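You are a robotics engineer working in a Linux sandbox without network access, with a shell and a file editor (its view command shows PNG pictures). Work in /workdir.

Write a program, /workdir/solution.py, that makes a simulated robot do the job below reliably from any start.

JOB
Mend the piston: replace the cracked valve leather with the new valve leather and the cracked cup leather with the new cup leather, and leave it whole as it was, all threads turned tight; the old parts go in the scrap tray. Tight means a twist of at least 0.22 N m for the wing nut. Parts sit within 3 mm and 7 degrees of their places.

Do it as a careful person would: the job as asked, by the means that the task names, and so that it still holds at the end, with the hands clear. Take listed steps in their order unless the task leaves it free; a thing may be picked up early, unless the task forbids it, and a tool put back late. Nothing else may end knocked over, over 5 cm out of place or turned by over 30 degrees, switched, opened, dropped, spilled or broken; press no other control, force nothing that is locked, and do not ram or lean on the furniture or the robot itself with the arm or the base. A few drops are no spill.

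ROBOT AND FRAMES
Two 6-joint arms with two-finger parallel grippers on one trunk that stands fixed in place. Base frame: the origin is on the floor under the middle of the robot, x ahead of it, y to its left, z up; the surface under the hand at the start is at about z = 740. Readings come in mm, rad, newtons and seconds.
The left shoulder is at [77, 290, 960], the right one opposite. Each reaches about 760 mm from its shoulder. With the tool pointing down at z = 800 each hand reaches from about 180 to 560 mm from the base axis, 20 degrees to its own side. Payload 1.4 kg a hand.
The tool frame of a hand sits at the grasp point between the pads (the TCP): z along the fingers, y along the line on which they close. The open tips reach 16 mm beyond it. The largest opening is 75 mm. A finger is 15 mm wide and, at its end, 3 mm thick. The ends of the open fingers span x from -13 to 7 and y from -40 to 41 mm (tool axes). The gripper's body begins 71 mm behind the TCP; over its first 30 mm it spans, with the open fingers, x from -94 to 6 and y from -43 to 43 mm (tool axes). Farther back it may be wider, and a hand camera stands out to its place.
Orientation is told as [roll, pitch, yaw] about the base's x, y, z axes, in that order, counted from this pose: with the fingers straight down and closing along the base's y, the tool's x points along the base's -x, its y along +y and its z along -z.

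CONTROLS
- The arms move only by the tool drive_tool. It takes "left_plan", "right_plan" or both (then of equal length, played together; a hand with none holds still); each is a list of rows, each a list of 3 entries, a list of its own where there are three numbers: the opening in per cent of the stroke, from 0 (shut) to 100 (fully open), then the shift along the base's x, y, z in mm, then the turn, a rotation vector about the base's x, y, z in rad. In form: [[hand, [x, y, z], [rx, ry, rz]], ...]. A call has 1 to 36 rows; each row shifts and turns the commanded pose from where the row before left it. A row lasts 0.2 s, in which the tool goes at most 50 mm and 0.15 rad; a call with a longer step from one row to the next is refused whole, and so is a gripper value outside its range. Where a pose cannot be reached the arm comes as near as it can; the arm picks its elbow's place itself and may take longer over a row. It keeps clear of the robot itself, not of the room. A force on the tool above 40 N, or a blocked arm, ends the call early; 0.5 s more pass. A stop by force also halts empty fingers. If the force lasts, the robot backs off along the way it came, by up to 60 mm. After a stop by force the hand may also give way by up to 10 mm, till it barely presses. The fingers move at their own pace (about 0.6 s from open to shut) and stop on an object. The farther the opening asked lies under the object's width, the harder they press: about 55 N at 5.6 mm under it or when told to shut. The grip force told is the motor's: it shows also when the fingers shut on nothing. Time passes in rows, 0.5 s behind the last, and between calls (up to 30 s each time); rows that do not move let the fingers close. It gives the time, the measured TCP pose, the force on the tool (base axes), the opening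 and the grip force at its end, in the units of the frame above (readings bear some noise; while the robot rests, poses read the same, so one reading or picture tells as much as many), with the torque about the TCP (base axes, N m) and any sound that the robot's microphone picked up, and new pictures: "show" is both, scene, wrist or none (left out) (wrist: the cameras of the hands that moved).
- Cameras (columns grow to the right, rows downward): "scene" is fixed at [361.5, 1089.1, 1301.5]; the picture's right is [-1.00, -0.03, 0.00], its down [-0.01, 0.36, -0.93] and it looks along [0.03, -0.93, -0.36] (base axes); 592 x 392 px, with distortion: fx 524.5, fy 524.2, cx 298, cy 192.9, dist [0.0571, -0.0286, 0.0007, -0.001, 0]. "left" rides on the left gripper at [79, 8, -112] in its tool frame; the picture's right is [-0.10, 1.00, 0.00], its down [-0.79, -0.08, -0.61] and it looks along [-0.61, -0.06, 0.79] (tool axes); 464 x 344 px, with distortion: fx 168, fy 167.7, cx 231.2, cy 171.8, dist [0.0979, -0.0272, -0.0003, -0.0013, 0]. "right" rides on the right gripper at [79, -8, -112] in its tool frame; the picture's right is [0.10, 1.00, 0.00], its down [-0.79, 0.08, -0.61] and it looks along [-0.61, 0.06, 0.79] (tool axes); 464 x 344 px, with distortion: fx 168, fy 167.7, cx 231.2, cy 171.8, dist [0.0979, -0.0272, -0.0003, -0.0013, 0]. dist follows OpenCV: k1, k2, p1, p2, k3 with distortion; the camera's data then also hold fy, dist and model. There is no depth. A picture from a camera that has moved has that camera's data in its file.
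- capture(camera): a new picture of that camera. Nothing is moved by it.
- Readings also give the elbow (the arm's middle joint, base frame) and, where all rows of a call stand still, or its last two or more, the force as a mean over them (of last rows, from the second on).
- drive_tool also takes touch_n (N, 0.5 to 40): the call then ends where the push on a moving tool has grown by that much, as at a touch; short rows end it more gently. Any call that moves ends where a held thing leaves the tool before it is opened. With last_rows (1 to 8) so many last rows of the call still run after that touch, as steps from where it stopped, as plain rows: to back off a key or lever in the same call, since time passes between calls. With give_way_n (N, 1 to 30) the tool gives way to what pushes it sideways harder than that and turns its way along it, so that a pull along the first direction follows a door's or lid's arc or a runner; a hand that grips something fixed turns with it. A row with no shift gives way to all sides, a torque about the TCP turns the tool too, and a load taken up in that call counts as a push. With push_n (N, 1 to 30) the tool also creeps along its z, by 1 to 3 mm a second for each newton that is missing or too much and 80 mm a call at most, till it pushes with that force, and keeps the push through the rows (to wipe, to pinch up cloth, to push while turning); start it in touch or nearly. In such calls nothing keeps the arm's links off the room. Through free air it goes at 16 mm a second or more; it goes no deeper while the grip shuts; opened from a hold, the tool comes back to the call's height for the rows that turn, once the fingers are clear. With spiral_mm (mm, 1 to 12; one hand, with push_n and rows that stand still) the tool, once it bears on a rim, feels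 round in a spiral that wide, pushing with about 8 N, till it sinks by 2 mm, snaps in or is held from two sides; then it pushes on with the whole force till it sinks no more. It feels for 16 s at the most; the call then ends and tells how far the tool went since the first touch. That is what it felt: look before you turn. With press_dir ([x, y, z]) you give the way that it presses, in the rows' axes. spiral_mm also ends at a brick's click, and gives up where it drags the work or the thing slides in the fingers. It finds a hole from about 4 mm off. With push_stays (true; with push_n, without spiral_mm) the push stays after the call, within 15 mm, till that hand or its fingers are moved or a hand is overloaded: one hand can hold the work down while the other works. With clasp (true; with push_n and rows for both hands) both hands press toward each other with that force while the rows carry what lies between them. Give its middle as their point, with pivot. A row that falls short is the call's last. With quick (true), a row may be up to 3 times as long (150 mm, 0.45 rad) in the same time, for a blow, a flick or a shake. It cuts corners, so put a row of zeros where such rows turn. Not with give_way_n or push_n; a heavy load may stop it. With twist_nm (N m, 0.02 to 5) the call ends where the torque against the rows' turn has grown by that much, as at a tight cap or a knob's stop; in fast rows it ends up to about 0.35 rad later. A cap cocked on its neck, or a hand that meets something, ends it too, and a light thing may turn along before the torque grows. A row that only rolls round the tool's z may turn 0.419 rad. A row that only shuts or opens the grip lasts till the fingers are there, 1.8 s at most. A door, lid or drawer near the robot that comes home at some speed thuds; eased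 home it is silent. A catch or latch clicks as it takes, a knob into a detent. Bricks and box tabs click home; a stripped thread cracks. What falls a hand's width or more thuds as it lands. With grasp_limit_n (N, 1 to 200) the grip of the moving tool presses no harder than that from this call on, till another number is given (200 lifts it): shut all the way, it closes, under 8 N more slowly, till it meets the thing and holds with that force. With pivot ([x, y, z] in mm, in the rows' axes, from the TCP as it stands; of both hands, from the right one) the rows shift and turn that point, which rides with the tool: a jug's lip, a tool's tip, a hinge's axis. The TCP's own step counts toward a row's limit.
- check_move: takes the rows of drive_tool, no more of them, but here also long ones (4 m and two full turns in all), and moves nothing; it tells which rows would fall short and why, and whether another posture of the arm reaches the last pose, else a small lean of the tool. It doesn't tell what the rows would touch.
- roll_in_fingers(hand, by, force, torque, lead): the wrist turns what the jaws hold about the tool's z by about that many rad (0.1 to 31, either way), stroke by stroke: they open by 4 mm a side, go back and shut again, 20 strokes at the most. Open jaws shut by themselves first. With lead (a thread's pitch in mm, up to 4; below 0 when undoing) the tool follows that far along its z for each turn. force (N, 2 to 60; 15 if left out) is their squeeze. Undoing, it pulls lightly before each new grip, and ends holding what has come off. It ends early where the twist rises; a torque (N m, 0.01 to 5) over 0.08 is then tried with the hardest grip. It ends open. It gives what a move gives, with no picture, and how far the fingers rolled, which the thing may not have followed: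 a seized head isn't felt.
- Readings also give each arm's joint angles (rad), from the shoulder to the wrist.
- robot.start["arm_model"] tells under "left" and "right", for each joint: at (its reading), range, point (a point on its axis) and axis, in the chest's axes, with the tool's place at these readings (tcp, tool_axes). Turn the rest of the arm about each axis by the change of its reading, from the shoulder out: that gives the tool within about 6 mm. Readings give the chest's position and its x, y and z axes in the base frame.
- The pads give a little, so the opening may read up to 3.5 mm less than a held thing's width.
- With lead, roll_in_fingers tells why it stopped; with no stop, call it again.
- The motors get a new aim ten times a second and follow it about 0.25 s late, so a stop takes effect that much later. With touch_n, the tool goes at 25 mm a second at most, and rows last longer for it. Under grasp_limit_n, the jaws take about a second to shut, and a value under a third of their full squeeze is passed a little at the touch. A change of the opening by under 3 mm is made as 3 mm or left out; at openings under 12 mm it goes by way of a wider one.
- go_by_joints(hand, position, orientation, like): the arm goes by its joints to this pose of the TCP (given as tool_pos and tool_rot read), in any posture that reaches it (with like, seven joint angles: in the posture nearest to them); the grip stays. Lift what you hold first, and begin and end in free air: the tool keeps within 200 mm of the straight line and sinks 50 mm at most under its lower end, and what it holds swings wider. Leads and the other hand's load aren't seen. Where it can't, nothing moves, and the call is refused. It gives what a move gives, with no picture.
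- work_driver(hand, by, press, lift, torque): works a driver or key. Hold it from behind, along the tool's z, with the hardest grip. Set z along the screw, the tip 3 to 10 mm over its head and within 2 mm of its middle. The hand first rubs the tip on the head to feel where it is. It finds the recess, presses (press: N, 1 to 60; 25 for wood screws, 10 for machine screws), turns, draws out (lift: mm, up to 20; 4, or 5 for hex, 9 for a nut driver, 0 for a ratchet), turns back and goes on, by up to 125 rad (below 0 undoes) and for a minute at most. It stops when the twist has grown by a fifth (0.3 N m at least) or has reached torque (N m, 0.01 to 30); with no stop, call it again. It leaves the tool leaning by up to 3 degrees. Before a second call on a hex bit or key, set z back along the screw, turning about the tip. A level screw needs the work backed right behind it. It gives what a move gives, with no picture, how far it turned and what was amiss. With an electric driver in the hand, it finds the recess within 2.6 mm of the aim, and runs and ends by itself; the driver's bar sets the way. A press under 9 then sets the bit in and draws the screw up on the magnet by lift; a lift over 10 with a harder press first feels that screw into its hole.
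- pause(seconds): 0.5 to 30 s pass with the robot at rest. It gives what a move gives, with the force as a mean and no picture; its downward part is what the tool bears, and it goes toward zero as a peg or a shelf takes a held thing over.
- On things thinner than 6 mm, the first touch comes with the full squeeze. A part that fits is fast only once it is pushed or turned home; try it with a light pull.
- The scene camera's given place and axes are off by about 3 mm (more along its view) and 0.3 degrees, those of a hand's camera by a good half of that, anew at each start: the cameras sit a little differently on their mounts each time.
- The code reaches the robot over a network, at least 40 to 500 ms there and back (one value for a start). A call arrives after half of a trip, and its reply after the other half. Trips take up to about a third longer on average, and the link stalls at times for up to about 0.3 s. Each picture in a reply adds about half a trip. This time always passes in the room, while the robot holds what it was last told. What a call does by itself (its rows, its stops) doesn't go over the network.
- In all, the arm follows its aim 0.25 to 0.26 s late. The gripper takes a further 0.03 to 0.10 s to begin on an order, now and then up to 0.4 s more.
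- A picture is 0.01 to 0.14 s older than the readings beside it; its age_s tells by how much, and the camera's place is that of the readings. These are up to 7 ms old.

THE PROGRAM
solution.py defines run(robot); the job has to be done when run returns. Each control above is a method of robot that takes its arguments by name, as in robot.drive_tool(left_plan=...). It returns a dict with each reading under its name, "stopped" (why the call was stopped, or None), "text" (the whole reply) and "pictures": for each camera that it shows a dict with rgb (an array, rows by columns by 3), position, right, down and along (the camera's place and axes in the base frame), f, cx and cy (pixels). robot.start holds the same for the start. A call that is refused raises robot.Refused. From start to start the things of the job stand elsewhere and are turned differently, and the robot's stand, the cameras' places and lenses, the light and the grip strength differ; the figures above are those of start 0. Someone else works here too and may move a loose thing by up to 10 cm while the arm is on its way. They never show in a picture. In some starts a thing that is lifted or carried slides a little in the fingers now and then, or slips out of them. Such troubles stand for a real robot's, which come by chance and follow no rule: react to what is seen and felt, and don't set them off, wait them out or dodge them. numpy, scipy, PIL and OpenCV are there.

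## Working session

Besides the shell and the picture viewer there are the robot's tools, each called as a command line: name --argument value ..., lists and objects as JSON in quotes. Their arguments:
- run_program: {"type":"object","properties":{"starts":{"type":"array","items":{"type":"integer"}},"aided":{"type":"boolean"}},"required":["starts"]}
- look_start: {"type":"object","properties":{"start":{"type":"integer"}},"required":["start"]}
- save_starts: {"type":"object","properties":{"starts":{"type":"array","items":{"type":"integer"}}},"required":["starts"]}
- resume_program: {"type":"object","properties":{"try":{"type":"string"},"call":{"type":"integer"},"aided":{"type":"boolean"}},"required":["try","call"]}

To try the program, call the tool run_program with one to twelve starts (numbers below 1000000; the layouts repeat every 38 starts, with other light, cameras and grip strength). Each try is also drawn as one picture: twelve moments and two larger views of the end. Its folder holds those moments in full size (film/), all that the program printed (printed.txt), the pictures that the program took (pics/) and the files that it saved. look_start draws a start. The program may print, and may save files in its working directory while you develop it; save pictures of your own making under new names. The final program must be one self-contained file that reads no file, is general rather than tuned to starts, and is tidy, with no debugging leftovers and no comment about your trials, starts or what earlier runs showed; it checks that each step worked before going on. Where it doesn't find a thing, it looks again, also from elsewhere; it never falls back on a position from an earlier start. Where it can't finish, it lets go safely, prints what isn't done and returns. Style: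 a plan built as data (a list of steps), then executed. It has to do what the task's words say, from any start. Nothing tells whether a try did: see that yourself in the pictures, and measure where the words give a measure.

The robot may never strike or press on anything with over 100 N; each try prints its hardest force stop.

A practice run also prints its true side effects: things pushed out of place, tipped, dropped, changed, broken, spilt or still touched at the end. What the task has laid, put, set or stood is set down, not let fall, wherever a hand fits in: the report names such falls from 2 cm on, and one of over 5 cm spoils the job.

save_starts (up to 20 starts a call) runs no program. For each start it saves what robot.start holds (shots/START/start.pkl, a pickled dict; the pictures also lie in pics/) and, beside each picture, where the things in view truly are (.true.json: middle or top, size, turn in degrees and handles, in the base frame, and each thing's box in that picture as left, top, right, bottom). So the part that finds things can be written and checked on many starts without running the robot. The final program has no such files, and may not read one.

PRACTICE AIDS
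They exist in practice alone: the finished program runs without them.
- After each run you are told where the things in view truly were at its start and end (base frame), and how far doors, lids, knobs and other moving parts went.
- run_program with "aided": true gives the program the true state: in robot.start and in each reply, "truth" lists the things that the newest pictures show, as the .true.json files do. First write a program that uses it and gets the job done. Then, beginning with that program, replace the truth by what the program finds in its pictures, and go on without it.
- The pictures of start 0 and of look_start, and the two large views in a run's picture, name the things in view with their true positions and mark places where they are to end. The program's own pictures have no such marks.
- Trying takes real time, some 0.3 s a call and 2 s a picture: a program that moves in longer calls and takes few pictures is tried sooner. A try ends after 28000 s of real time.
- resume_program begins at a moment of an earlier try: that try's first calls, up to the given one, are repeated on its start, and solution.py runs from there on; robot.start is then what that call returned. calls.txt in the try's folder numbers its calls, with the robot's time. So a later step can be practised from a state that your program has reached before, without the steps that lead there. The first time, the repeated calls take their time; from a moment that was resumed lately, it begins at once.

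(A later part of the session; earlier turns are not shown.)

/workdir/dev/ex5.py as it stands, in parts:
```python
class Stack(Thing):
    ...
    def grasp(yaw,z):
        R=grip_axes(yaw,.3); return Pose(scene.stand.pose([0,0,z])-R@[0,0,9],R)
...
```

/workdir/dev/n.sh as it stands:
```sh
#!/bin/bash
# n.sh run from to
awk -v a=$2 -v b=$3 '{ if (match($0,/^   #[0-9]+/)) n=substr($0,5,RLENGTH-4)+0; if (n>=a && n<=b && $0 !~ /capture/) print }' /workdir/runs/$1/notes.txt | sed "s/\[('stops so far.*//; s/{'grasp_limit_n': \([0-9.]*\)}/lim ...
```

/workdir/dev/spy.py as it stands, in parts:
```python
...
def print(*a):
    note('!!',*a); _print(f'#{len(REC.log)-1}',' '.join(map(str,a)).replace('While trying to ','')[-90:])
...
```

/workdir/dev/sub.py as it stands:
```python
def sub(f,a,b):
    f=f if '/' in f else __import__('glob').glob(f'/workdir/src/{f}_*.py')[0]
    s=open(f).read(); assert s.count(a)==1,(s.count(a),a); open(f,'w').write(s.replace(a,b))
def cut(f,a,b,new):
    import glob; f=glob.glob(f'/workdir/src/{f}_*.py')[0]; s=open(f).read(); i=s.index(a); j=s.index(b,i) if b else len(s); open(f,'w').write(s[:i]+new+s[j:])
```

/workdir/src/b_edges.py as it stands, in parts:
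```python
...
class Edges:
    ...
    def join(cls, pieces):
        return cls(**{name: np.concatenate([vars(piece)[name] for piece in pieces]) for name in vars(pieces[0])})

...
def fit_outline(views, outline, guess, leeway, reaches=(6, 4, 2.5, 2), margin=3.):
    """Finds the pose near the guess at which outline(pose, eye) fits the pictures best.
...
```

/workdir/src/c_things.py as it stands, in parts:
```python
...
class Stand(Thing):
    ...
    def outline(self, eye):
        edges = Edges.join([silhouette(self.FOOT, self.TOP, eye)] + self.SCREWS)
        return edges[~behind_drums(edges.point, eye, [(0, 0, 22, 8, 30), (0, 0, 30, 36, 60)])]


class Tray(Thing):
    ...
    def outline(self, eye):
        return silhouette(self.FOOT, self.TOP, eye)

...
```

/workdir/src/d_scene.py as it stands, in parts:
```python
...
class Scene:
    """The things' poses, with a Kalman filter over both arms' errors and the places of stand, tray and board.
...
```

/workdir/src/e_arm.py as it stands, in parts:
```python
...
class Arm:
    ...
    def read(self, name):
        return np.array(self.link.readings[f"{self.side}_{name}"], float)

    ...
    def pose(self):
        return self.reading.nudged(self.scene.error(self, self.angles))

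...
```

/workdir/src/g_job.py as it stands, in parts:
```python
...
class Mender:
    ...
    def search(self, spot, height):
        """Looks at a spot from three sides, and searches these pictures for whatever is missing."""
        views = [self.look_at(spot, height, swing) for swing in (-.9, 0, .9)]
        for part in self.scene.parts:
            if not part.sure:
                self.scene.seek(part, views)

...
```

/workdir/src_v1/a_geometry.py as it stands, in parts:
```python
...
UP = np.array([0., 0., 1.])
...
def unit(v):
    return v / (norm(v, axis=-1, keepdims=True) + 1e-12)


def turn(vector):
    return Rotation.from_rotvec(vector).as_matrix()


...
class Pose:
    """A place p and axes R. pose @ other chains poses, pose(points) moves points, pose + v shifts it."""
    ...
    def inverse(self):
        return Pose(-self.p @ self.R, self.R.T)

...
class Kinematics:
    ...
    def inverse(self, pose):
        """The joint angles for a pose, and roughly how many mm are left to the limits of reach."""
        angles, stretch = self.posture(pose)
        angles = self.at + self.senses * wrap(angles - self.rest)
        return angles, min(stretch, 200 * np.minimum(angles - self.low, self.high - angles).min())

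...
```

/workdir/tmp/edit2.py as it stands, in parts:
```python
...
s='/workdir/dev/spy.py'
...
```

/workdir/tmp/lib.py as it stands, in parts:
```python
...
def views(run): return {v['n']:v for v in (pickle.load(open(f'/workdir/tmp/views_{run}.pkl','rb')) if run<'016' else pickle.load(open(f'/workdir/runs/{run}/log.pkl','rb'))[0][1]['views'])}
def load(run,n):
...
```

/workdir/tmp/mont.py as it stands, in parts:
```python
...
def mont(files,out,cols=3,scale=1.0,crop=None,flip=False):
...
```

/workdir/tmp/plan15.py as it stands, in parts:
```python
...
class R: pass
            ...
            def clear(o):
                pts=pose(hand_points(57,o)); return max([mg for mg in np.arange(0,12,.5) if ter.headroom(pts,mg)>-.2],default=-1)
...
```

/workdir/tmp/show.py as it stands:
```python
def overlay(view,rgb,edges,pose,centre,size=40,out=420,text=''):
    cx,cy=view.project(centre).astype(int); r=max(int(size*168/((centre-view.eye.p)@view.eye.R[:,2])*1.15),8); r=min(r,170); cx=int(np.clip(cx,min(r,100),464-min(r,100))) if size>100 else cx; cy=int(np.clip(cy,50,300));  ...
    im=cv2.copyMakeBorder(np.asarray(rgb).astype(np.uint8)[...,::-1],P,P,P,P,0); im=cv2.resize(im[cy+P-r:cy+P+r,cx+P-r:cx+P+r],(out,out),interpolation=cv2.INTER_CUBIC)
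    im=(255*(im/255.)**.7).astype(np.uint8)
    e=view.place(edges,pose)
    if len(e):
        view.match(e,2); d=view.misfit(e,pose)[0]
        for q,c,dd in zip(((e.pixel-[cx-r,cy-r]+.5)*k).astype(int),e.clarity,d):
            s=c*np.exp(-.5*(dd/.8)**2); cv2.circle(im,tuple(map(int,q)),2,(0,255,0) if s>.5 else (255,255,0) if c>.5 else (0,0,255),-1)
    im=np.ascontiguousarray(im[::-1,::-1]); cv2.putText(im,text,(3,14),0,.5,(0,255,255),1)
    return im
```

```bash
cd /workdir && cat > tmp/a.py <<'E'
exec(open('/workdir/tmp/lib.py').read())
ims=[]
for run,ns in (('017_start9',(254,260,264)),('017_start4',(313,319,325))):
    for n in ns:
        sc,P,view=load(run,n); v=view.v; p=sc.in_hand
        view.eye=Pose(*v['grasp'])@Pose(*v['mount']); pose=Pose(*v['grasp'])@Pose(*v['hold'])
        ims.append(overlay(view,view.raw,sc.outline(p)(pose,view.eye.p),pose,pose(10*UP),36,440,f'{run} {n}'))
mont(ims,'tmp/m.png',3)
E
python3 tmp/a.py
```

```text
(no output)
```

View /workdir/tmp/m.png

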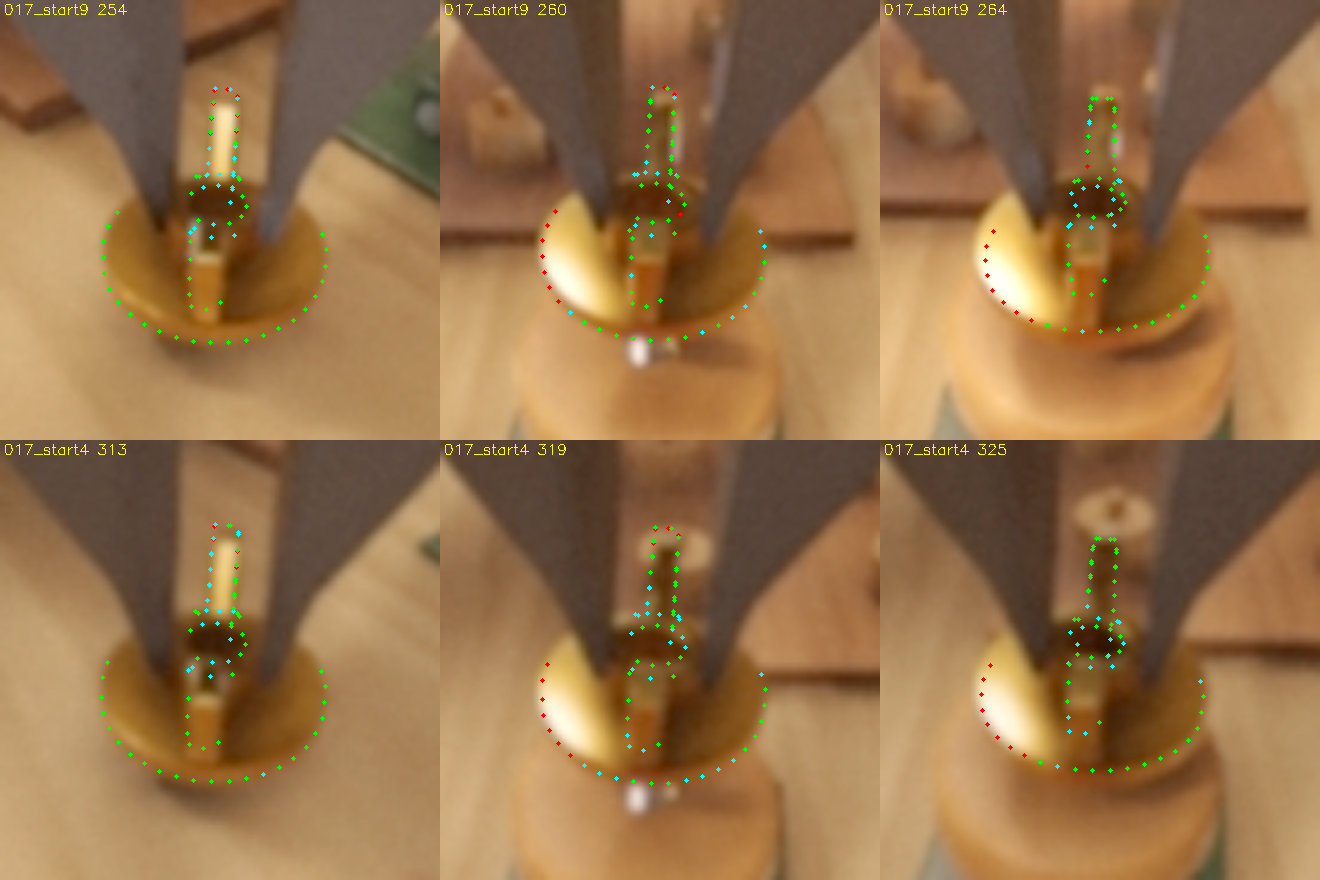

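```bash
cd /workdir && cat > tmp/held.py <<'E'
exec(open('/workdir/tmp/lib.py').read())
np.set_printoptions(precision=0,sign=' ',floatmode='fixed')
for d in sorted(sum([glob.glob(f'runs/{r}_*') for r in sys.argv[1:]],[])):
    run=d[5:]; V=views(run); seq=[]
    def flush():
        if seq:
            a=np.array([s[1] for s in seq]); t=[s[2] for s in seq]
            if abs(a-a[0]).max()>2.5 or max(t)>3 or abs(a[0]).max()>3.5: print(run,name,' '.join(f"{n}:{e[0]:.0f},{e[1]:.0f},{e[2]:.0f}T{t}" for n,e,t in seq[:7]))
        seq.clear()
    prev=None
    for n in sorted(V):
        v=V[n]
        if not v['held']: flush(); prev=v; continue
        if seq and v['held']!=name: flush()
        name=v['held']; t=v['truth'][name]; off=np.r_[v['stand'][:2]-v['origin'][0],0]
        tool=Pose(*v['eye'])@Pose(*v['mount']).inverse(); grasp=Pose(*v['grasp'])
        h={'wing nut':24,'valve seat':18}.get(name,14.5 if 'cup' in name else 4)
        c=(grasp@tool.inverse())(t['centre']+off)-Pose(*prev['parts'][name][0])(h/2*UP)
        seq.append((n,turn(-grasp.yaw*UP)@c,t['tilt']))
    flush(); views.cache_clear()
E
python3 tmp/held.py 015 017
```

```text
015_start0 cracked valve leather 170:0,0,1T1 172:3,3,1T1
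015_start0 new valve leather 190:-0,-7,1T0 192:1,0,1T1 195:1,0,1T0
015_start0 valve seat 214:1,-3,0T1 216:-1,0,1T1 220:-1,-0,1T1
015_start0 new cup leather 237:-2,-4,1T0 239:0,-1,0T1 242:0,-0,-0T1 249:3,1,1T12
015_start0 new cup leather 272:-0,-2,-0T1 274:-1,0,-1T0 277:-2,1,1T0 284:0,-3,-0T2
015_start0 new cup leather 302:0,-2,-1T0 304:-1,1,-0T1 307:-1,0,0T0
015_start14 cracked valve leather 204:-0,0,0T0 206:2,2,0T1
015_start14 new cup leather 278:0,5,-0T16 280:-1,1,2T2 283:-1,1,3T3 292:-1,-1,2T4 295:-2,-0,2T5
015_start15 new valve leather 204:-1,-3,2T0 206:0,-0,1T1 209:-0,-0,1T1
015_start2 new cup leather 239:-2,-2,-1T0 241:1,-1,-1T1 246:1,-0,-1T1
015_start22 new valve leather 184:-2,-3,1T0 186:0,-0,1T0 189:0,1,1T1
015_start22 new cup leather 233:-3,-4,4T0 235:1,0,1T0 238:1,-1,0T0
015_start27 valve seat 166:-1,-1,0T1 168:-2,2,-1T1
015_start27 valve seat 229:-5,3,-0T2 231:-3,0,1T1 236:-4,2,-1T2
015_start27 valve seat 285:-7,2,-1T0 287:-5,1,1T5 292:-6,2,-0T2
015_start30 cracked valve leather 168:0,-0,1T0 170:4,2,0T1
015_start30 new valve leather 186:-3,0,0T0 188:-1,0,1T0 191:-1,0,2T0
015_start30 new cup leather 265:-3,1,2T16 267:-3,-0,2T3 270:-3,-0,3T3
015_start4 cracked cup leather 154:-0,-0,-0T0 156:2,-1,1T0
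015_start4 valve seat 174:-1,-0,-1T1 176:-4,-2,-2T1
015_start4 cracked valve leather 195:-1,-1,-0T1 197:3,1,-1T0
015_start4 new valve leather 215:-7,1,-1T0 217:-3,0,-1T1 220:-3,1,-1T0 231:-2,-2,-1T3
015_start4 new valve leather 285:8,-1,-2T9 287:7,0,-2T6 292:8,-2,-1T6
015_start6 wing nut 147:0,1,3T1 149:5,-3,-1T2 154:5,-2,-1T1 159:5,-3,-1T1
015_start6 wing nut 313:1,-1,-0T1 315:-2,0,2T1 319:-1,-0,2T1
015_start7 wing nut 142:1,1,2T2 144:2,-1,-2T1
015_start7 new cup leather 260:-1,-1,1T15 262:-1,0,2T2 265:-1,0,1T2
015_start8 wing nut 136:0,-0,-4T2 138:2,1,-4T1 143:2,1,-4T1 148:2,1,-4T1
015_start9 wing nut 125:-2,-0,1T1 127:-0,-2,-6T0 132:-1,-2,-6T1
015_start9 cracked valve leather 181:-0,-0,1T0 183:4,1,1T1
015_start9 new valve leather 198:-6,1,0T0 200:-1,-1,1T1 203:-1,-0,1T0
017_start1 new cup leather 242:-5,-0,0T1 244:-5,1,2T0 247:-4,1,1T0 253:-5,-0,2T1 255:-4,1,1T1 258:-4,1,2T1 260:-5,0,1T1
017_start14 new valve leather 225:-1,-3,-1T0 227:0,-1,-0T0 230:0,-1,-1T0 235:0,-1,-1T1 237:1,-1,-1T1 240:0,-0,-0T0
017_start14 new cup leather 284:-3,4,2T15 286:-5,-0,4T1
017_start19 cracked cup leather 143:-2,0,-0T0 145:1,0,-0T0
017_start19 cracked valve leather 180:-0,0,1T0 182:2,3,0T1
017_start19 new valve leather 200:-3,1,3T1 202:0,0,3T0 205:0,0,3T0 208:-1,-0,3T0
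017_start19 valve seat 222:-1,-2,1T1 224:-2,1,1T0 228:-2,0,1T1 231:-2,1,2T0
017_start19 new cup leather 247:2,1,2T13 249:1,1,-2T1 252:2,0,-4T4 255:1,0,-2T3 259:2,-1,-3T1
017_start19 new cup leather 274:-2,-1,-0T0 276:-2,-0,2T5 279:-2,0,2T5 282:-2,-0,0T5 286:-2,-2,0T2
017_start19 new cup leather 342:-2,-1,-1T0 344:-3,1,1T6 347:-3,-0,2T7 351:-2,-0,1T5 355:-3,-2,0T2
017_start19 new cup leather 370:-2,-2,-0T0 372:-2,1,1T0 375:-2,0,1T4 379:-2,1,1T3 383:-2,-2,1T3
017_start19 new cup leather 398:-1,-1,-1T0 400:-2,-1,2T5 403:-2,-0,2T6 406:-2,-0,-1T5 410:-1,-1,-4T5
017_start19 new cup leather 425:0,-2,0T0 427:0,-0,1T0 430:1,-0,0T0 433:0,0,0T5 437:0,-2,-0T2
017_start19 new cup leather 452:-2,-2,0T0 454:-2,-1,1T5 457:-2,-0,1T6 462:-2,-1,1T6 466:-1,-2,1T5
017_start27 valve seat 158:1,-1,0T1 160:1,2,-1T1
017_start27 cracked valve leather 177:0,-0,-0T1 179:-3,1,0T0
017_start27 valve seat 223:-0,2,1T1 225:-0,-0,2T0 230:-0,-0,2T0 236:-1,-0,2T0
017_start31 cracked valve leather 181:-0,0,1T0 183:3,0,1T0
017_start31 new cup leather 246:-7,1,2T1 248:-4,0,3T0 251:-4,-0,3T1 255:-4,-0,3T1
017_start31 wing nut 269:-4,-1,-0T1 271:-1,0,2T1 274:-1,-0,2T1 279:-1,-0,2T0
017_start35 cracked cup leather 137:0,-1,-0T1 139:3,1,0T1
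017_start35 cracked valve leather 177:0,-0,3T0 179:4,1,2T1
017_start35 new valve leather 197:-2,-3,-1T0 199:-1,0,0T1 202:-0,-1,-0T1 208:-1,-1,-0T0
017_start35 new cup leather 260:-1,2,1T0 262:-1,0,0T9 265:-2,-0,0T9 268:-1,0,0T2 270:-1,-0,1T2 276:-1,0,0T1 278:-1,-1,0T1
017_start4 cracked cup leather 140:0,-1,-0T0 142:3,3,-0T0
017_start4 cracked valve leather 177:0,-0,0T0 179:3,1,1T1
017_start4 new valve leather 195:-3,1,0T0 198:3,-1,-0T1
017_start4 valve seat 237:-5,-1,0T1 239:-3,-0,2T0 244:-4,-1,2T0 249:-4,0,1T1
017_start4 new cup leather 279:-0,4,-2T17 281:-1,1,-2T3 284:-1,0,-1T2 290:-1,1,-2T2 292:-1,1,-2T2 298:-1,1,-1T0
017_start4 wing nut 313:-2,-2,0T1 315:-0,1,2T1 319:-0,0,2T1 325:-1,-0,2T0 327:-1,-0,2T1 330:-0,0,1T10
017_start5 new cup leather 237:0,-1,0T0 239:1,-0,-1T0 242:1,-1,-1T4 248:1,0,-1T2 252:0,-1,-0T0
017_start8 valve seat 224:-0,-2,0T2 226:-2,0,1T1 230:-2,1,2T1 236:-1,-0,1T0
017_start9 cracked cup leather 131:-1,0,1T1 133:1,2,-2T1
017_start9 new valve leather 185:-5,1,1T0 187:-1,0,1T1 190:-1,0,1T1 193:-2,1,1T1
017_start9 new cup leather 232:-4,0,-1T1 234:-3,-0,0T1 237:-4,-0,1T1 240:-3,-1,1T1
017_start9 wing nut 254:-1,-2,-1T0 256:-1,1,1T0 260:-1,1,1T1 264:-2,0,1T0 266:-1,1,1T1 269:-1,0,0T9
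```

```bash
cd /workdir && cat > tmp/ins2.py <<'E'
exec(open('/workdir/tmp/lib.py').read())
import re
rows={}
for d in sorted(sum([glob.glob(f'runs/{r}_*') for r in sys.argv[1:]],[])):
    run=d[5:]; V=views(run); ns=sorted(V); notes=open(d+'/notes.txt').read()
    for i,n in enumerate(ns):
        v=V[n]; u=V[ns[i-1]]
        if v['held'] and v['tag']=='L' and u['held'] and u['tag']=='G':
            name=v['held']; o=v['origin'][0]; b=unit(o-(77,290 if v['side']=='left' else -290)); R=np.array([[b[0],b[1]],[-b[1],b[0]]])
            f=lambda w:'%2.0f,%2.0f z%d'%(*(R@(w['truth'][name]['centre'][:2]-o)),w['truth'][name]['foot_top_z'][0]-740)
            m=re.search(rf'  L{n} .*\n.*-> (\[.*?\]).*\n(.{{0,15}})',notes); z0=eval(re.search(rf'#{n-1} .*-> (\[.*?\])',notes).group(1))[2]
            rows.setdefault(name,[]).append(f"{run[9:]:>2}{v['side'][0]} p{-v['hold'][1][0,2]:.2f} {f(u)} -> {f(v)} T{v['truth'][name]['tilt']} est{v['parts'][name][0][0][2]-740:.0f} then {eval(m.group(1))[2]-z0:.0f} {m.group(2)[1:] if 'LETGO' in m.group(2) else m.group(2)[:2]}".ljust(66))
    views.cache_clear()
for k,L in rows.items():
    print(k)
    for i in range(0,len(L),2): print(' | '.join(L[i:i+2]))
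E
python3 tmp/ins2.py 017
```

```text
Traceback (most recent call last):
  File "/workdir/tmp/ins2.py", line 12, in <module>
    rows.setdefault(name,[]).append(f"{run[9:]:>2}{v['side'][0]} p{-v['hold'][1][0,2]:.2f} {f(u)} -> {f(v)} T{v['truth'][name]['tilt']} est{v['parts'][name][0][0][2]-740:.0f} then {eval(m.group(1))[2]-z0:.0f} {m.group(2)[1:] if 'LETGO' in m.group(2) else m.group(2)[:2]}".ljust(66))
                                                                                                                                                                                          ^^^^^^^
AttributeError: 'NoneType' object has no attribute 'group'
```

```bash
cd /workdir && sed -i "s|m=re.search(rf'  L{n} .\*\\\\n.\*-> |m=re.search(rf'  L{n} .*\\\\n(?:!!.*\\\\n)?.*-> |" tmp/ins2.py && sed -i 's/ljust(66)/ljust(58)/' tmp/ins2.py && python3 tmp/ins2.py 017
```

```text
new valve leather
 1l p0.56  1,-1 z81 -> -1, 1 z62 T0 est63 then -32 LETGO lag 2.6  | 14l p0.43  1,-0 z82 ->  4, 0 z71 T1 est72 then 8          
14l p0.43  1,-1 z78 -> -1, 1 z62 T0 est63 then -32 LETGO lag 2.9  | 15l p0.56  1,-1 z82 ->  0, 0 z64 T0 est64 then -34 LETGO lag 1.7 
19r p0.56 -0,-1 z84 -> -0,-1 z66 T0 est64 then -35 LETGO lag 1.1  | 25l p0.43  1,-0 z83 -> -1, 1 z62 T0 est62 then -32 LETGO lag 1.7 
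27l p0.56  1,-3 z82 ->  0,-1 z64 T0 est64 then -34 LETGO lag 2.1  | 31r p0.56 -2,-1 z82 -> -1,-1 z65 T1 est65 then -35 LETGO lag 1.8 
35l p0.43  1,-1 z82 ->  1,-1 z65 T0 est65 then -35 LETGO lag 2.3  |  4r p0.29  1,-3 z83 ->  0, 0 z62 T1 est62 then -32 LETGO lag 2.2 
 5l p0.43  1,-0 z84 ->  0, 0 z64 T0 est65 then -35 LETGO lag 2.3  |  8l p0.56  0,-2 z83 -> -1,-1 z65 T0 est65 then -33 LETGO lag 2.8 
 9r p0.43  1,-1 z83 -> -1,-1 z63 T1 est63 then -34 LETGO lag 1.4 
valve seat
 1r p0.30  0, 0 z82 -> -1, 0 z66 T1 est65 then -29 LETGO lag 3.6  | 14r p0.29 -0, 3 z81 -> -1,-1 z63 T1 est63 then -28 LETGO lag 3.1 
15l p0.30  0, 0 z82 -> -1,-1 z63 T0 est63 then -28 LETGO lag 2.3  | 19r p0.30 -1,-2 z82 -> -1,-0 z65 T0 est63 then -30 LETGO lag 1.5 
25r p0.30 -1,-1 z84 -> -1, 1 z63 T0 est62 then -27 LETGO lag 3.0  | 27l p0.30 -0, 1 z83 -> -1,-0 z63 T0 est62 then -27 LETGO lag 2.7 
31r p0.30 -0,-1 z82 -> -0,-1 z64 T1 est64 then -30 LETGO lag 2.0  | 35r p0.44 -0,-2 z84 -> -1,-0 z66 T0 est66 then -30 LETGO lag 2.9 
 4r p0.30 -2,-1 z82 -> -1, 0 z63 T1 est62 then -28 LETGO lag 2.9  |  5l p0.30  1,-1 z81 -> -1,-1 z60 T0 est60 then -26 LETGO lag 2.1 
 8r p0.44 -3,-0 z80 -> -1,-1 z66 T0 est65 then -30 LETGO lag 3.6  |  9r p0.29 -1, 1 z83 -> -1,-0 z63 T0 est62 then -29 LETGO lag 2.2 
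new cup leather
 1r p0.43 -2,-1 z74 ->  1,-3 z60 T1 est58 then 13          |  1r p0.43 -2,-1 z73 -> -3,-1 z60 T1 est58 then 10         
 1r p0.39 -4,-1 z68 -> -0,-1 z55 T3 est53 then -12 LETGO lag 1.3  | 14r p0.24 -1, 1 z73 -> -3,-1 z59 T3 est55 then -12 LETGO lag 2.8 
15l p0.43 -0, 2 z75 ->  0, 1 z60 T1 est59 then 12          | 15l p0.40 -1, 0 z71 -> -2, 1 z59 T1 est58 then 11         
15l p0.40 -1, 0 z70 -> -1, 0 z54 T1 est52 then -12 LETGO lag 0.8  | 19r p0.31 -0,-3 z74 -> -2,-5 z59 T3 est58 then -1 !!      
19r p0.21 -2,-6 z75 -> -2,-7 z57 T5 est54 then -2 !!       | 19r p0.30 -0,-3 z72 ->  0,-1 z60 T0 est59 then 11         
19r p0.30 -1,-2 z70 -> -3, 0 z60 T0 est58 then 11          | 19r p0.24 -2, 1 z71 ->  1,-6 z60 T3 est55 then -3 !!      
19r p0.20 -3,-6 z76 -> -2,-6 z58 T5 est54 then -2 !!       | 19r p0.25 -4,-6 z76 -> -4,-5 z59 T3 est54 then -2 !!      
19r p0.21 -1,-6 z77 -> -1,-5 z58 T5 est55 then -2 !!       | 19r p0.21 -1,-2 z72 -> -5, 0 z57 T5 est54 then -2 !!      
19r p0.20 -5,-3 z76 -> -6,-1 z57 T6 est54 then -1 !!       | 19r p0.30  0,-2 z71 ->  1,-2 z59 T1 est61 then 8          
19r p0.30 -0,-1 z67 -> -3,-1 z59 T1 est61 then 9           | 19r p0.30 -0,-1 z68 ->  3,-1 z60 T1 est61 then 8          
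19r p0.30 -0,-1 z68 -> -0, 2 z60 T1 est61 then 10          | 19r p0.30  0, 1 z70 -> -0,-3 z60 T0 est61 then 8          
19r p0.30 -0,-1 z67 -> -4,-0 z59 T1 est60 then 10          | 19r p0.30 -0,-1 z70 ->  7, 0 z60 T1 est59 then 27  P      
25r p0.56  0, 0 z74 -> -1,-1 z53 T0 est53 then -12 LETGO lag 1.3  | 27l p0.43 -0,-1 z72 ->  0, 0 z54 T1 est54 then -13 LETGO lag 1.4 
31r p0.43 -4,-3 z75 -> -1,-1 z59 T1 est57 then -12 LETGO lag 4.8  | 35r p0.42 -5, 3 z70 -> -2, 2 z59 T2 est59 then 12         
35r p0.42 -5, 2 z70 -> -1,-0 z59 T1 est59 then 14          | 35r p0.42 -1,-1 z73 ->  1,-1 z56 T1 est55 then -14 LETGO lag 0.8 
 4r p0.43  0, 1 z69 ->  4, 0 z59 T2 est61 then 8           |  4r p0.42  0, 0 z66 -> -1,-0 z53 T0 est55 then -12 LETGO lag 3.3 
 5l p0.24 -5,-0 z70 -> -4, 0 z59 T2 est56 then -1 !!       |  5l p0.44  1, 2 z71 ->  2, 1 z59 T1 est60 then 7          
 5l p0.44 -1, 1 z66 ->  0, 0 z54 T1 est55 then -10 LETGO lag 4.5  |  8l p0.39  1, 1 z72 -> -5, 2 z59 T2 est56 then -13 LETGO lag 3.1 
 9r p0.43 -1,-1 z71 -> -1,-1 z52 T1 est52 then -11 LETGO lag 1.9 
wing nut
 1r p0.43 -2,-1 z81 -> -0,-1 z68 T0 est67 then -3 LETGO lag 0.1  | 14r p0.29  0,-1 z83 ->  0, 0 z65 T0 est64 then 0 LETGO lag 0.6 
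15l p0.43  0, 1 z80 ->  0, 0 z65 T0 est67 then 0 LETGO lag 3.5  | 25r p0.38  0, 0 z83 ->  0, 0 z65 T0 est58 then 0 LETGO lag 0.9 
27l p0.29 -0, 3 z79 ->  0, 0 z65 T0 est63 then 0 LETGO lag -0.4 | 31r p0.29  0,-2 z82 ->  0, 0 z65 T0 est64 then 0 LETGO lag 0.6 
35l p0.43  0, 0 z80 ->  0, 0 z65 T0 est65 then 0 LETGO lag 1.3  |  4r p0.45 -0,-2 z84 ->  2,-3 z71 T0 est65 then 11         
 4r p0.45 -1,-3 z82 -> -5,-7 z66 T10 est66 then -1 LETGO lag 2.5  |  5l p0.43  0, 1 z81 ->  0, 0 z65 T0 est65 then 0 LETGO lag 1.8 
 8l p0.43  1, 2 z84 ->  0, 0 z66 T1 est65 then -0 LETGO lag 0.9  |  9r p0.43 -0,-2 z83 -> -1,-3 z71 T0 est65 then 10         
 9r p0.43 -3,-1 z80 -> -6,-7 z66 T9 est66 then -0 LETGO lag 3.6 
```

```bash
cd /workdir && cat > tmp/a.py <<'E'
exec(open('/workdir/tmp/lib.py').read())
ims=[]
for run,n in (('017_start19',274),('017_start5',242),('017_start35',260),('017_start1',247)):
        V=views(run); ns=sorted(V); prev=V[max(k for k in ns if k<n and not V[k]['held'])]
        sc,P,view=load(run,n); v=view.v; p=sc.in_hand
        view.eye=Pose(*v['grasp'])@Pose(*v['mount']); p0=Pose(*prev['parts'][p.name][0])
        f=fit_outline([view],sc.outline(p),p0,Scene.SNUG); g=fit_outline([view],sc.outline(p),f.pose,Scene.LOOSE)
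        for h in (f,g):
            pose=h.pose
            ims.append(overlay(view,view.raw,sc.outline(p)(pose,view.eye.p),pose,f.pose(7*UP),36,400,f'{run[4:]} {n} {h.agreement:.2f} {turn(-Pose(*v["grasp"]).yaw*UP)@(pose.p-p0.p).round(1)}'))
mont(ims[::2]+ims[1::2],'tmp/m.png',4)
E
python3 tmp/a.py
```

```text
(no output)
```

View /workdir/tmp/m.png

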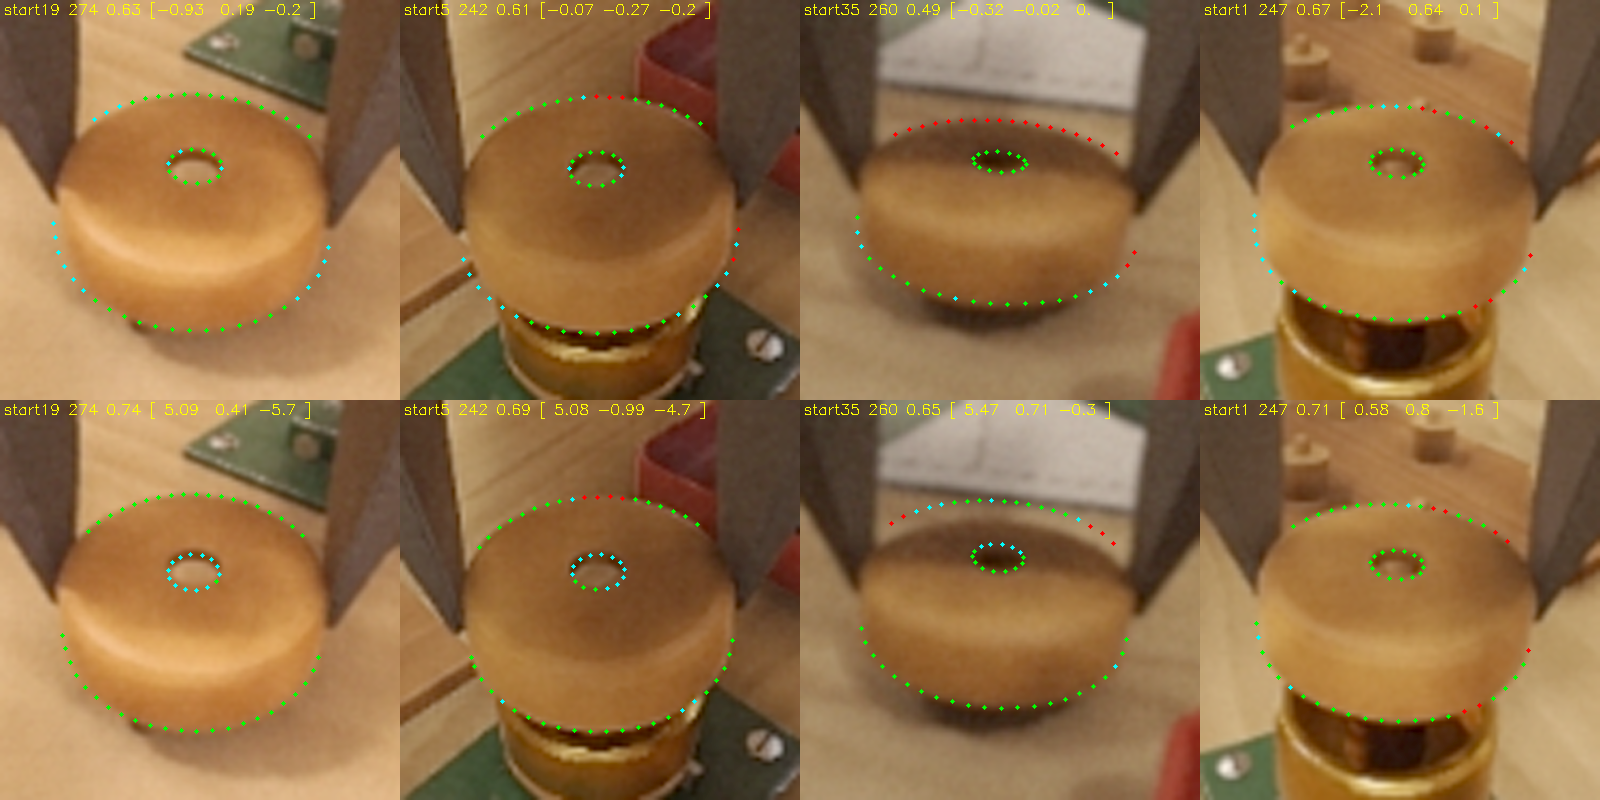

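```bash
cd /workdir && for r in 010 012 014 015 016 017; do echo -n "$r: "; for f in runs/${r}_*/notes.txt; do awk '/TAKE new cup/{f=1} /grasp_limit_n/{match($0,/limit_n.: [0-9.]+/); l=substr($0,RSTART+10,RLENGTH-10)} f&&/CLASP/{printf "[%s] %s/%s ", l,$2,$3; f=0}' $f; done; echo; done | cut -c1-700; grep -n "squeeze" tmp/edit3.py | cut -c1-250; python3 tmp/ins.py 015 | grep ncup
```

```text
010: 
012: 
014: [14.0] 53.4/15.0 [14.0] 52.6/10.4 [14.0] 53.0/10.5 
015: [9.0] 53.4/8.5 [9.0] 53.4/8.5 [9.0] 53.4/7.6 [9.0] 53.3/13.2 [9.0] 53.8/9.1 [9.0] 52.5/12.5 [9.0] 53.3/14.3 [9.0] 53.4/8.1 [9.0] 53.7/8.1 [9.0] 53.1/7.4 [9.0] 53.6/8.7 
016: 
017: [14.0] 52.5/10.8 [14.0] 53.3/10.3 [14.0] 53.3/13.9 [14.0] 52.6/12.8 [14.0] 52.6/15.4 [14.0] 52.2/10.4 [14.0] 53.1/13.4 [14.0] 53.1/9.4 [14.0] 52.2/12.4 [14.0] 52.8/8.3 [14.0] 52.2/9.9 [14.0] 52.5/9.9 [14.0] 51.8/10.1 [14.0] 52.2/12.7 [14.0] 52.4/9.5 [14.0] 53.2/13.4 [14.0] 52.6/8.9 [14.0] 52.9/12.7 [14.0] 52.7/9.0 [14.0] 53.6/11.8 [14.0] 53.3/10.4 [14.0] 52.8/13.7 [14.0] 52.8/10.3 
38:        self.grip(0, part.squeeze)
start0   l p0.44 ncup* 0.51(0,-1,0)           in [ 3.3  0.7  4.5] end [ 11.3   0.7  17.2] 3 FAIL
start0   r p0.30 ncup* 0.68(1,0,-1)           in [ 2.8 -1.0  3.8] end [ 6.8 -1.6 17.9] 3 FAIL
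start0   r p0.30 ncup* 0.75(-0,-0,-1)         in [-0.6 -1.4 -0.1] end [-0.4 -0.6  0.8] 2 OK
start14  r p0.71 ncup* 0.51(6,2,-2)T1/3       in [ 3.0  0.5  3.7] end [13.7 -0.7 17.8] 3 FAIL
start14  l p0.44 ncup* 0.54(1,-1,-0)          in [ 1.7  0.4  4.1] end [ 1.5  0.9  3.3] 2 OK
start2   l p0.43 ncup* 0.56(-1,-0,1)          in [ 3.5 -0.9  5.9] end [-0.0  0.4  4.9] 3 OK
start22  l p0.30 ncup* 0.71(1,-0,-0)          in [ 0.1  0.1 -1.7] end [ 0.4  0.9  1.2] 2 OK
start30  r p0.20 ncup* 0.45(1,-1,-2)T0/3      in [ 0.7  0.4  1.6] end [ 0.2  0.7  1.3] 2 OK
start6   r p0.43 ncup* 0.30(2,1,-1)           in [ 1.1 -1.0  4.6] end [ 0.7 -0.5  2.2] 2 OK
start7   r p0.15 ncup* 0.55(-1,1,-2)          in [-0.3  0.9  1.2] end [-0.5  1.0  1.1] 2 OK
start8   l p0.30 ncup* 0.31(-2,0,-0)          in [-1.0 -1.7  3.0] end [-1.4 -0.1  2.4] 2 OK
```

```bash
cd /workdir && cat > tmp/a.py <<'E'
exec(open('/workdir/tmp/lib.py').read())
ims=[]
for run,n in (('017_start19',274),('017_start35',260),('017_start1',242)):
        V=views(run); ns=sorted(V); m=max(k for k in ns if k<n and not V[k]['held']); prev=V[m]
        sc,P,view=load(run,n); v=view.v; p=sc.in_hand
        view.eye=Pose(*v['grasp'])@Pose(*v['mount']); p0=Pose(*prev['parts'][p.name][0])
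        for view in (load(run,m)[2],view):
            f=fit_outline([view],sc.outline(p),p0,Scene.SNUG); pose=f.pose
            ims.append(overlay(view,view.raw,sc.outline(p)(pose,view.eye.p),pose,f.pose(7*UP),33,500,f'{run[4:]} {view.n} {f.agreement:.2f}'))
mont(ims[::2]+ims[1::2],'tmp/m.png',3)
print([t for t in V[n]['truth'].values() if 'cup' in t['name']]); print(prev['truth']['new cup leather'])
E
python3 tmp/a.py
```

```text
[{'name': 'new cup leather', 'centre': [388.0, 141.0, 760.0], 'size': [57.0, 57.0, 14.0], 'yaw': -175.0, 'tilt': 1, 'foot_top_z': [752.0, 767.0]}, {'name': 'cracked cup leather', 'centre': [520.0, -226.0, 751.0], 'size': [57.0, 57.0, 14.0], 'yaw': -87.0, 'tilt': 0, 'foot_top_z': [744.0, 758.0]}]
{'name': 'new cup leather', 'centre': [389.0, 141.0, 747.0], 'size': [57.0, 57.0, 14.0], 'yaw': -175.0, 'tilt': 0, 'foot_top_z': [740.0, 754.0]}
```

View /workdir/tmp/m.png

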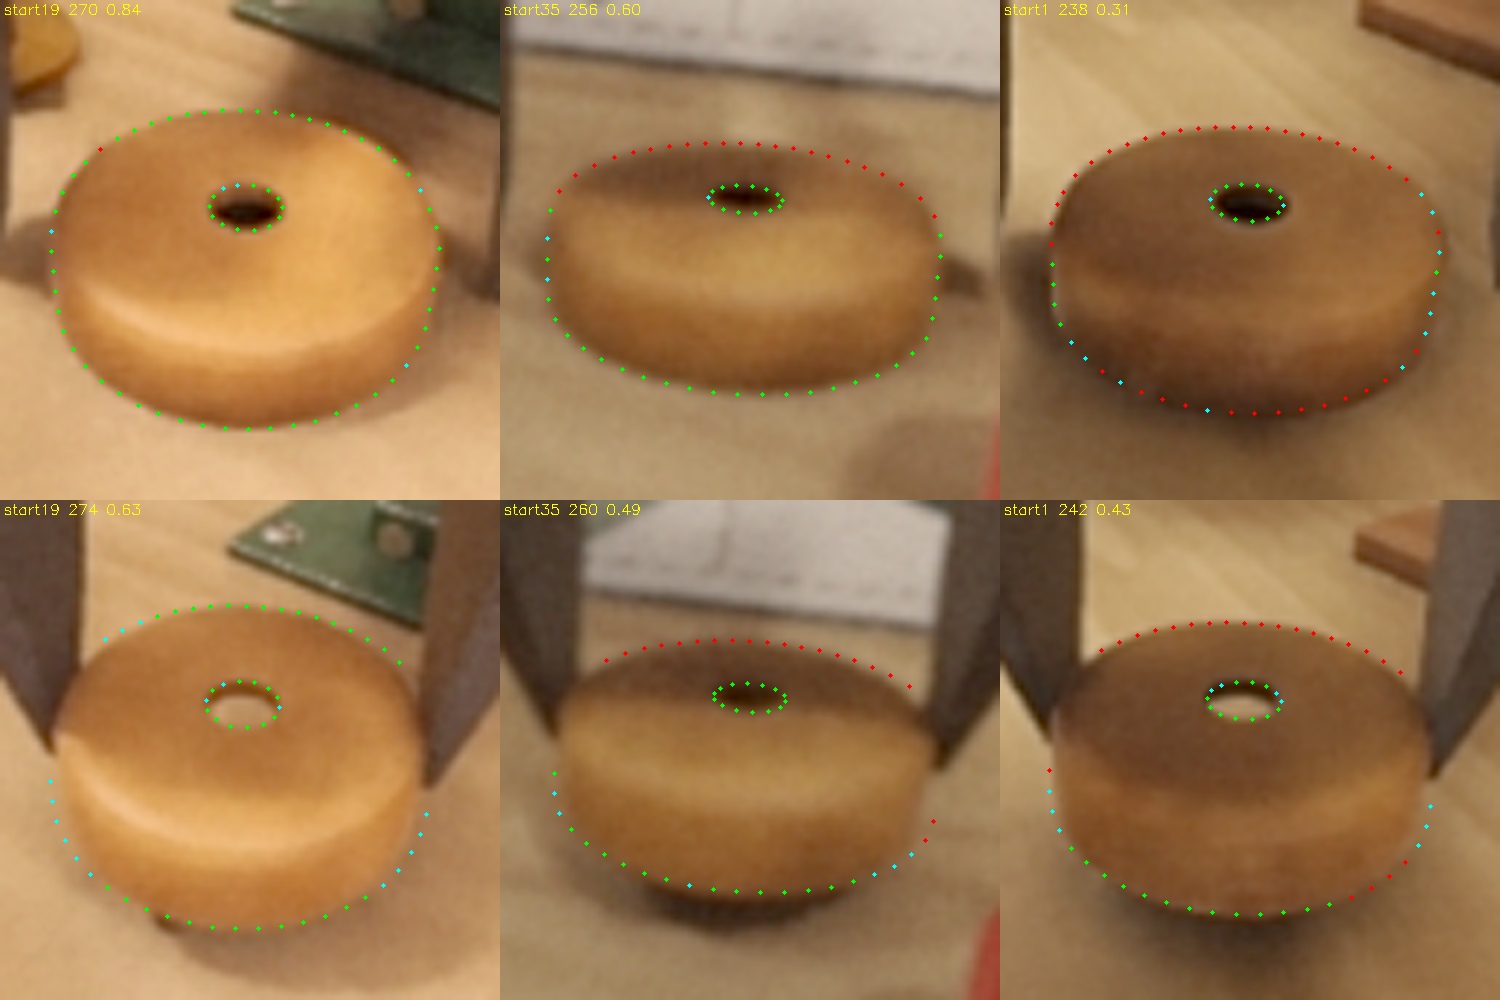

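```bash
cd /workdir && grep -l spiral dev/*.py src_old/* src_v1/* 2>/dev/null; W=135 dev/n.sh 017_start5 112 126 | grep -v "g75"; echo; W=135 dev/n.sh 017_start15 307 320| grep -v "g75"; echo; W=135 dev/n.sh 017_start25 209 222| grep -v "g75"
```

```text
   #112 t255.5 r 14r g0 d[-0.3  0.1 13.7] rz-0.00  -> [439.8, -15.6, 840.6] F [-0.8, -0.2, -2.1] Tz 0.0 w 16.2 50.8  
   #113 t257.7 r 7r g0 d[-0.7 -1.  10. ] rz-0.00  -> [439.2, -16.8, 851.2] F [2.5, 2.9, 0.0] Tz 0.03 w 16.2 51.0  
  L114 r nut* 0.72(-1,1,-1)z84.5 st 0.87 bd 0.45
 PUT table_spots [ 3.77  0.09 25.85] [-0.3   0.   -0.96]
   #115 t262.2 r 19r g0 d[-91.6  11.2 -73. ] rz-1.42  -> [373.5, -14.7, 857.6] F [0.0, 0.4, 0.1] Tz -0.02 w 0.0 39.1 stopped in row 13 
!! While trying to take off the wing nut: the wing nut slipped out of the fingers.
 LETGO lag 0.0 ([369.0, -31.0, 752.0], -84.0, 0, [740.0, 764.0])
   #116 t263.3 r 1r g30 d[0. 0. 0.] rz0.00 lim200 -> [373.7, -14.9, 857.6] F [-0.6, -0.2, -0.2] Tz 0.05 w 29.9 0.0  
   #117 t264.9 r 4r g30 d[ 0.1 -0.5 -0.5] rz-0.00  -> [372.4, -15.3, 856.6] F [-0.2, -0.8, -0.5] Tz -0.02 w 29.9 0.0  
  G120 r st 0.88 tr 0.85 bd 0.54
  G122 r st 0.89 tr 0.85 bd 0.55
  G124 r st 0.93 bd 0.68
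  nut on rod 0.19 level 65.0 seen 63.3 yaw 130 ([369.0, -31.0, 752.0], -84.0, 0, [740.0, 764.0])
  seek nut sure True 0.69 ev 113 [(0.71, 98), (0.71, 95), (0.65, 97)] (-1,0,0)T0/0
STEP put the cracked cup leather in the scrap tray t 275.3 # 124
 TAKE cracked cup leather right yaw 0.52 pitch 0.45 slack 18 cost 2.1 [434.46 -18.42 801.52] ([435.0, -20.0, 789.0], -90.0, 0, [781.0, 
  G126 r st 0.90 tr 0.73 bd 0.77 nut 0.72(-1,1,0)

   #307 t710.3 l 1r g0 d[0. 0. 0.] rz0.00 lim200.0 -> [363.4, 21.2, 763.6] F [-0.6, 0.6, 0.5] Tz 0.02 w 16.3 56.9  
 CLASP 16.3 56.9 dz 0.2 ([365.0, 17.0, 752.0], -46.0, 0, [740.0, 764.0])
   #308 t712.7 l 9r g0 d[-1.4 -0.1 15.7] rz-0.00  -> [360.6, 22.9, 776.1] F [-0.7, -0.1, -0.9] Tz -0.01 w 16.3 57.3  
  L309 l nut* 0.67(0,0,0)z12.2 st 0.81 bd 0.94
 PUT rod_spots [ 5.71 -0.54 26.04] [-0.43  0.   -0.91]
   #310 t715.0 l 17r g0 d[122.1  13.4  74.3] rz-0.76  -> [384.8, 21.1, 856.3] F [-1.0, 0.5, -0.4] Tz 0.01 w 0.0 43.9 stopped in row 6 (
!! While trying to put the wing nut back: the wing nut slipped out of the fingers.
 LETGO lag 0.0 ([366.0, 19.0, 752.0], -51.0, 0, [740.0, 764.0])
   #311 t716.2 l 1r g30 d[0. 0. 0.] rz0.00 lim200 -> [384.6, 20.9, 856.2] F [0.0, -0.1, 1.0] Tz 0.01 w 30.0 0.0  
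   #312 t717.6 l 4r g30 d[-0.1 -0.2 -0.2] rz-0.00  -> [384.5, 21.1, 855.3] F [0.5, -1.6, 0.3] Tz 0.01 w 30.0 0.1  
  G315 l st 0.95 tr 0.80
  G317 l st 0.87 tr 0.84 bd 0.60
  G319 l st 0.86 tr 0.92 bd 0.68
  nut on rod 0.13 level 65.0 seen 62.6 yaw 6 ([366.0, 19.0, 752.0], -51.0, 0, [740.0, 764.0])
  seek nut sure True 0.74 ev 130 [(0.72, 98), (0.83, 98), (0.69, 98)] (-1,1,0)T0/0
 TAKE wing nut left yaw 5.40 pitch 0.45 slack 18 cost 2.2 [362.91  23.3  765.84] ([366.0, 19.0, 752.0], -51.0, 0, [740.0, 764.0])
   #320 t733.7 l 14r g36 d[-24.6   4.4 -55.1] rz-1.05  -> [367.9, 23.5, 796.2] F [2.5, -2.0, -0.5] Tz 0.0 w 35.5 0.1  

   #209 t545.9 r 9r g0 d[ 0.4 -0.1 15.2] rz0.00  -> [332.7, -94.3, 773.1] F [1.7, 0.7, -1.4] Tz 0.0 w 47.7 32.4  
  L210 r seat* 0.72(-0,1,-1)z11.3 st 0.85 tr 0.92 ocup 0.65(1,-0,-0)
 PUT rod_spots [ 3.53  0.34 21.21] [-0.29  0.   -0.96]
   #211 t548.6 r 13r g0 d[97.6 77.1 75.8] rz0.14  -> [335.5, -91.2, 849.5] F [0.1, 0.7, 0.1] Tz 0.04 w 13.9 0.1 stopped in row 4 (right
!! While trying to put the valve seat back: the right arm was held up (stopped in row 4 (right hand): the held thing left the tool; the
   #212 t550.3 r 4r g0 d[ 0.1 -0.  -0.3] rz-0.00  -> [336.0, -92.0, 849.2] F [0.9, 1.4, 0.5] Tz -0.03 w 0.0 0.0  
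!! While trying to put the valve seat back: the valve seat slipped out of the fingers.
 LETGO lag -0.0 ([323.0, -107.0, 749.0], -79.0, 0, [740.0, 758.0])
   #213 t551.6 r 1r g30 d[0. 0. 0.] rz0.00 lim200 -> [335.6, -91.6, 849.1] F [0.3, -0.1, 0.1] Tz 0.0 w 30.0 0.1  
   #214 t553.3 r 4r g30 d[ 0.1 -0.4 -0.4] rz-0.00  -> [335.6, -92.2, 848.4] F [1.1, -0.2, -0.1] Tz 0.02 w 30.0 0.1  
  G217 r st 0.91 tr 0.87 bd 0.71
  G219 r st 0.84 tr 0.87 bd 0.75
  G221 r st 0.91 tr 0.85 bd 0.81
  seat on rod 0.26 level 34.0 seen 32.8 yaw 1 ([323.0, -107.0, 749.0], -79.0, 0, [740.0, 758.0])
  seek seat sure True 0.63 ev 107 [(0.63, 107), (0.65, 107), (0.62, 107)] (-1,0,-0)T0/0
 TAKE valve seat right yaw 0.52 pitch 0.30 slack 18 cost 0.2 [ 312.95 -109.02  761.29] ([323.0, -107.0, 749.0], -79.0, 0, [740.0, 758.0
   #222 t570.2 r 12r g67 d[-16.1 -10.9 -58.9] rz-1.00  -> [320.3, -98.0, 792.6] F [0.0, 0.9, 2.0] Tz 0.03 w 67.1 0.2  
```

```bash
cd /workdir && W=135 dev/n.sh 017_start35 305 311; cat > tmp/a.py <<'E'
exec(open('/workdir/tmp/lib.py').read())
V=views('017_start35'); v=V[max(V)]
for k,(p,s,r) in v['parts'].items(): print(k,p[0],round(Pose(*p).tilt,2),s,r)
print([m[0] for m in v['marks']])
E
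python3 tmp/a.py
```

```text
   #305 t765.2 l 25r g0 d[ -0.2  -0.2 -18.1] rz-0.00  -> [486.1, 34.2, 828.9] F [-1.0, 0.2, -0.3] Tz 0.02 w 16.3 58.9  
  L306 l nut* 0.58(-0,0,-0)z64.6 st 0.84 tr 0.89 bd 0.45
   #307 t767.5 l 7r g0 d[ 0.  -0.8  0.1] rz-0.00  -> [486.6, 34.7, 829.0] F [-0.3, 0.8, 0.1] Tz 0.03 w 16.3 59.3  
 LETGO lag 1.3 ([485.0, 30.0, 817.0], -90.0, 0, [805.0, 829.0])
   #308 t768.3 l 1r g28 d[0. 0. 0.] rz0.00 lim200 -> [487.0, 33.6, 828.9] F [-0.7, 0.1, -0.7] Tz -0.01 w 28.1 0.1  
   #309 t771.8 l 14r g28 d[ 0.7 -0.4 32. ] rz0.00  -> [489.1, 32.3, 863.7] F [-4.0, 1.4, -1.9] Tz 0.03 w 28.1 0.1  
   #310 t773.0 l 1r g75 d[0. 0. 0.] rz0.00 lim200 -> [489.9, 31.8, 863.5] F [0.8, -0.7, 1.1] Tz -0.04 w 74.7 0.0  
  G311 l st 0.84 tr 0.93
  nut on rod 0.63 level 65.0 seen 64.5 yaw 89 ([485.0, 30.0, 817.0], -90.0, 0, [805.0, 829.0])
  verify nut sure True (0,0,-1)T0/0
STEP turn the wing nut tight t 773.0 # 311
!! While trying to turn the wing nut tight: no arm can turn the wing nut.
wing nut [487.72  26.12 804.58] 0.0 False False
valve seat [487.71  25.2  773.18] 0.0 True True
cracked cup leather [ 521.29 -131.53  744.04] 0.0 True False
cracked valve leather [ 490.03 -190.75  744.04] 0.0 True False
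new cup leather [487.71  25.2  780.93] 0.0 True True
new valve leather [487.71  25.2  770.29] 0.0 True True
[array([487.71,  25.2 , 740.  ]), array([ 505.38, -160.33,  740.  ]), array([460.47, 217.57, 740.  ])]
```

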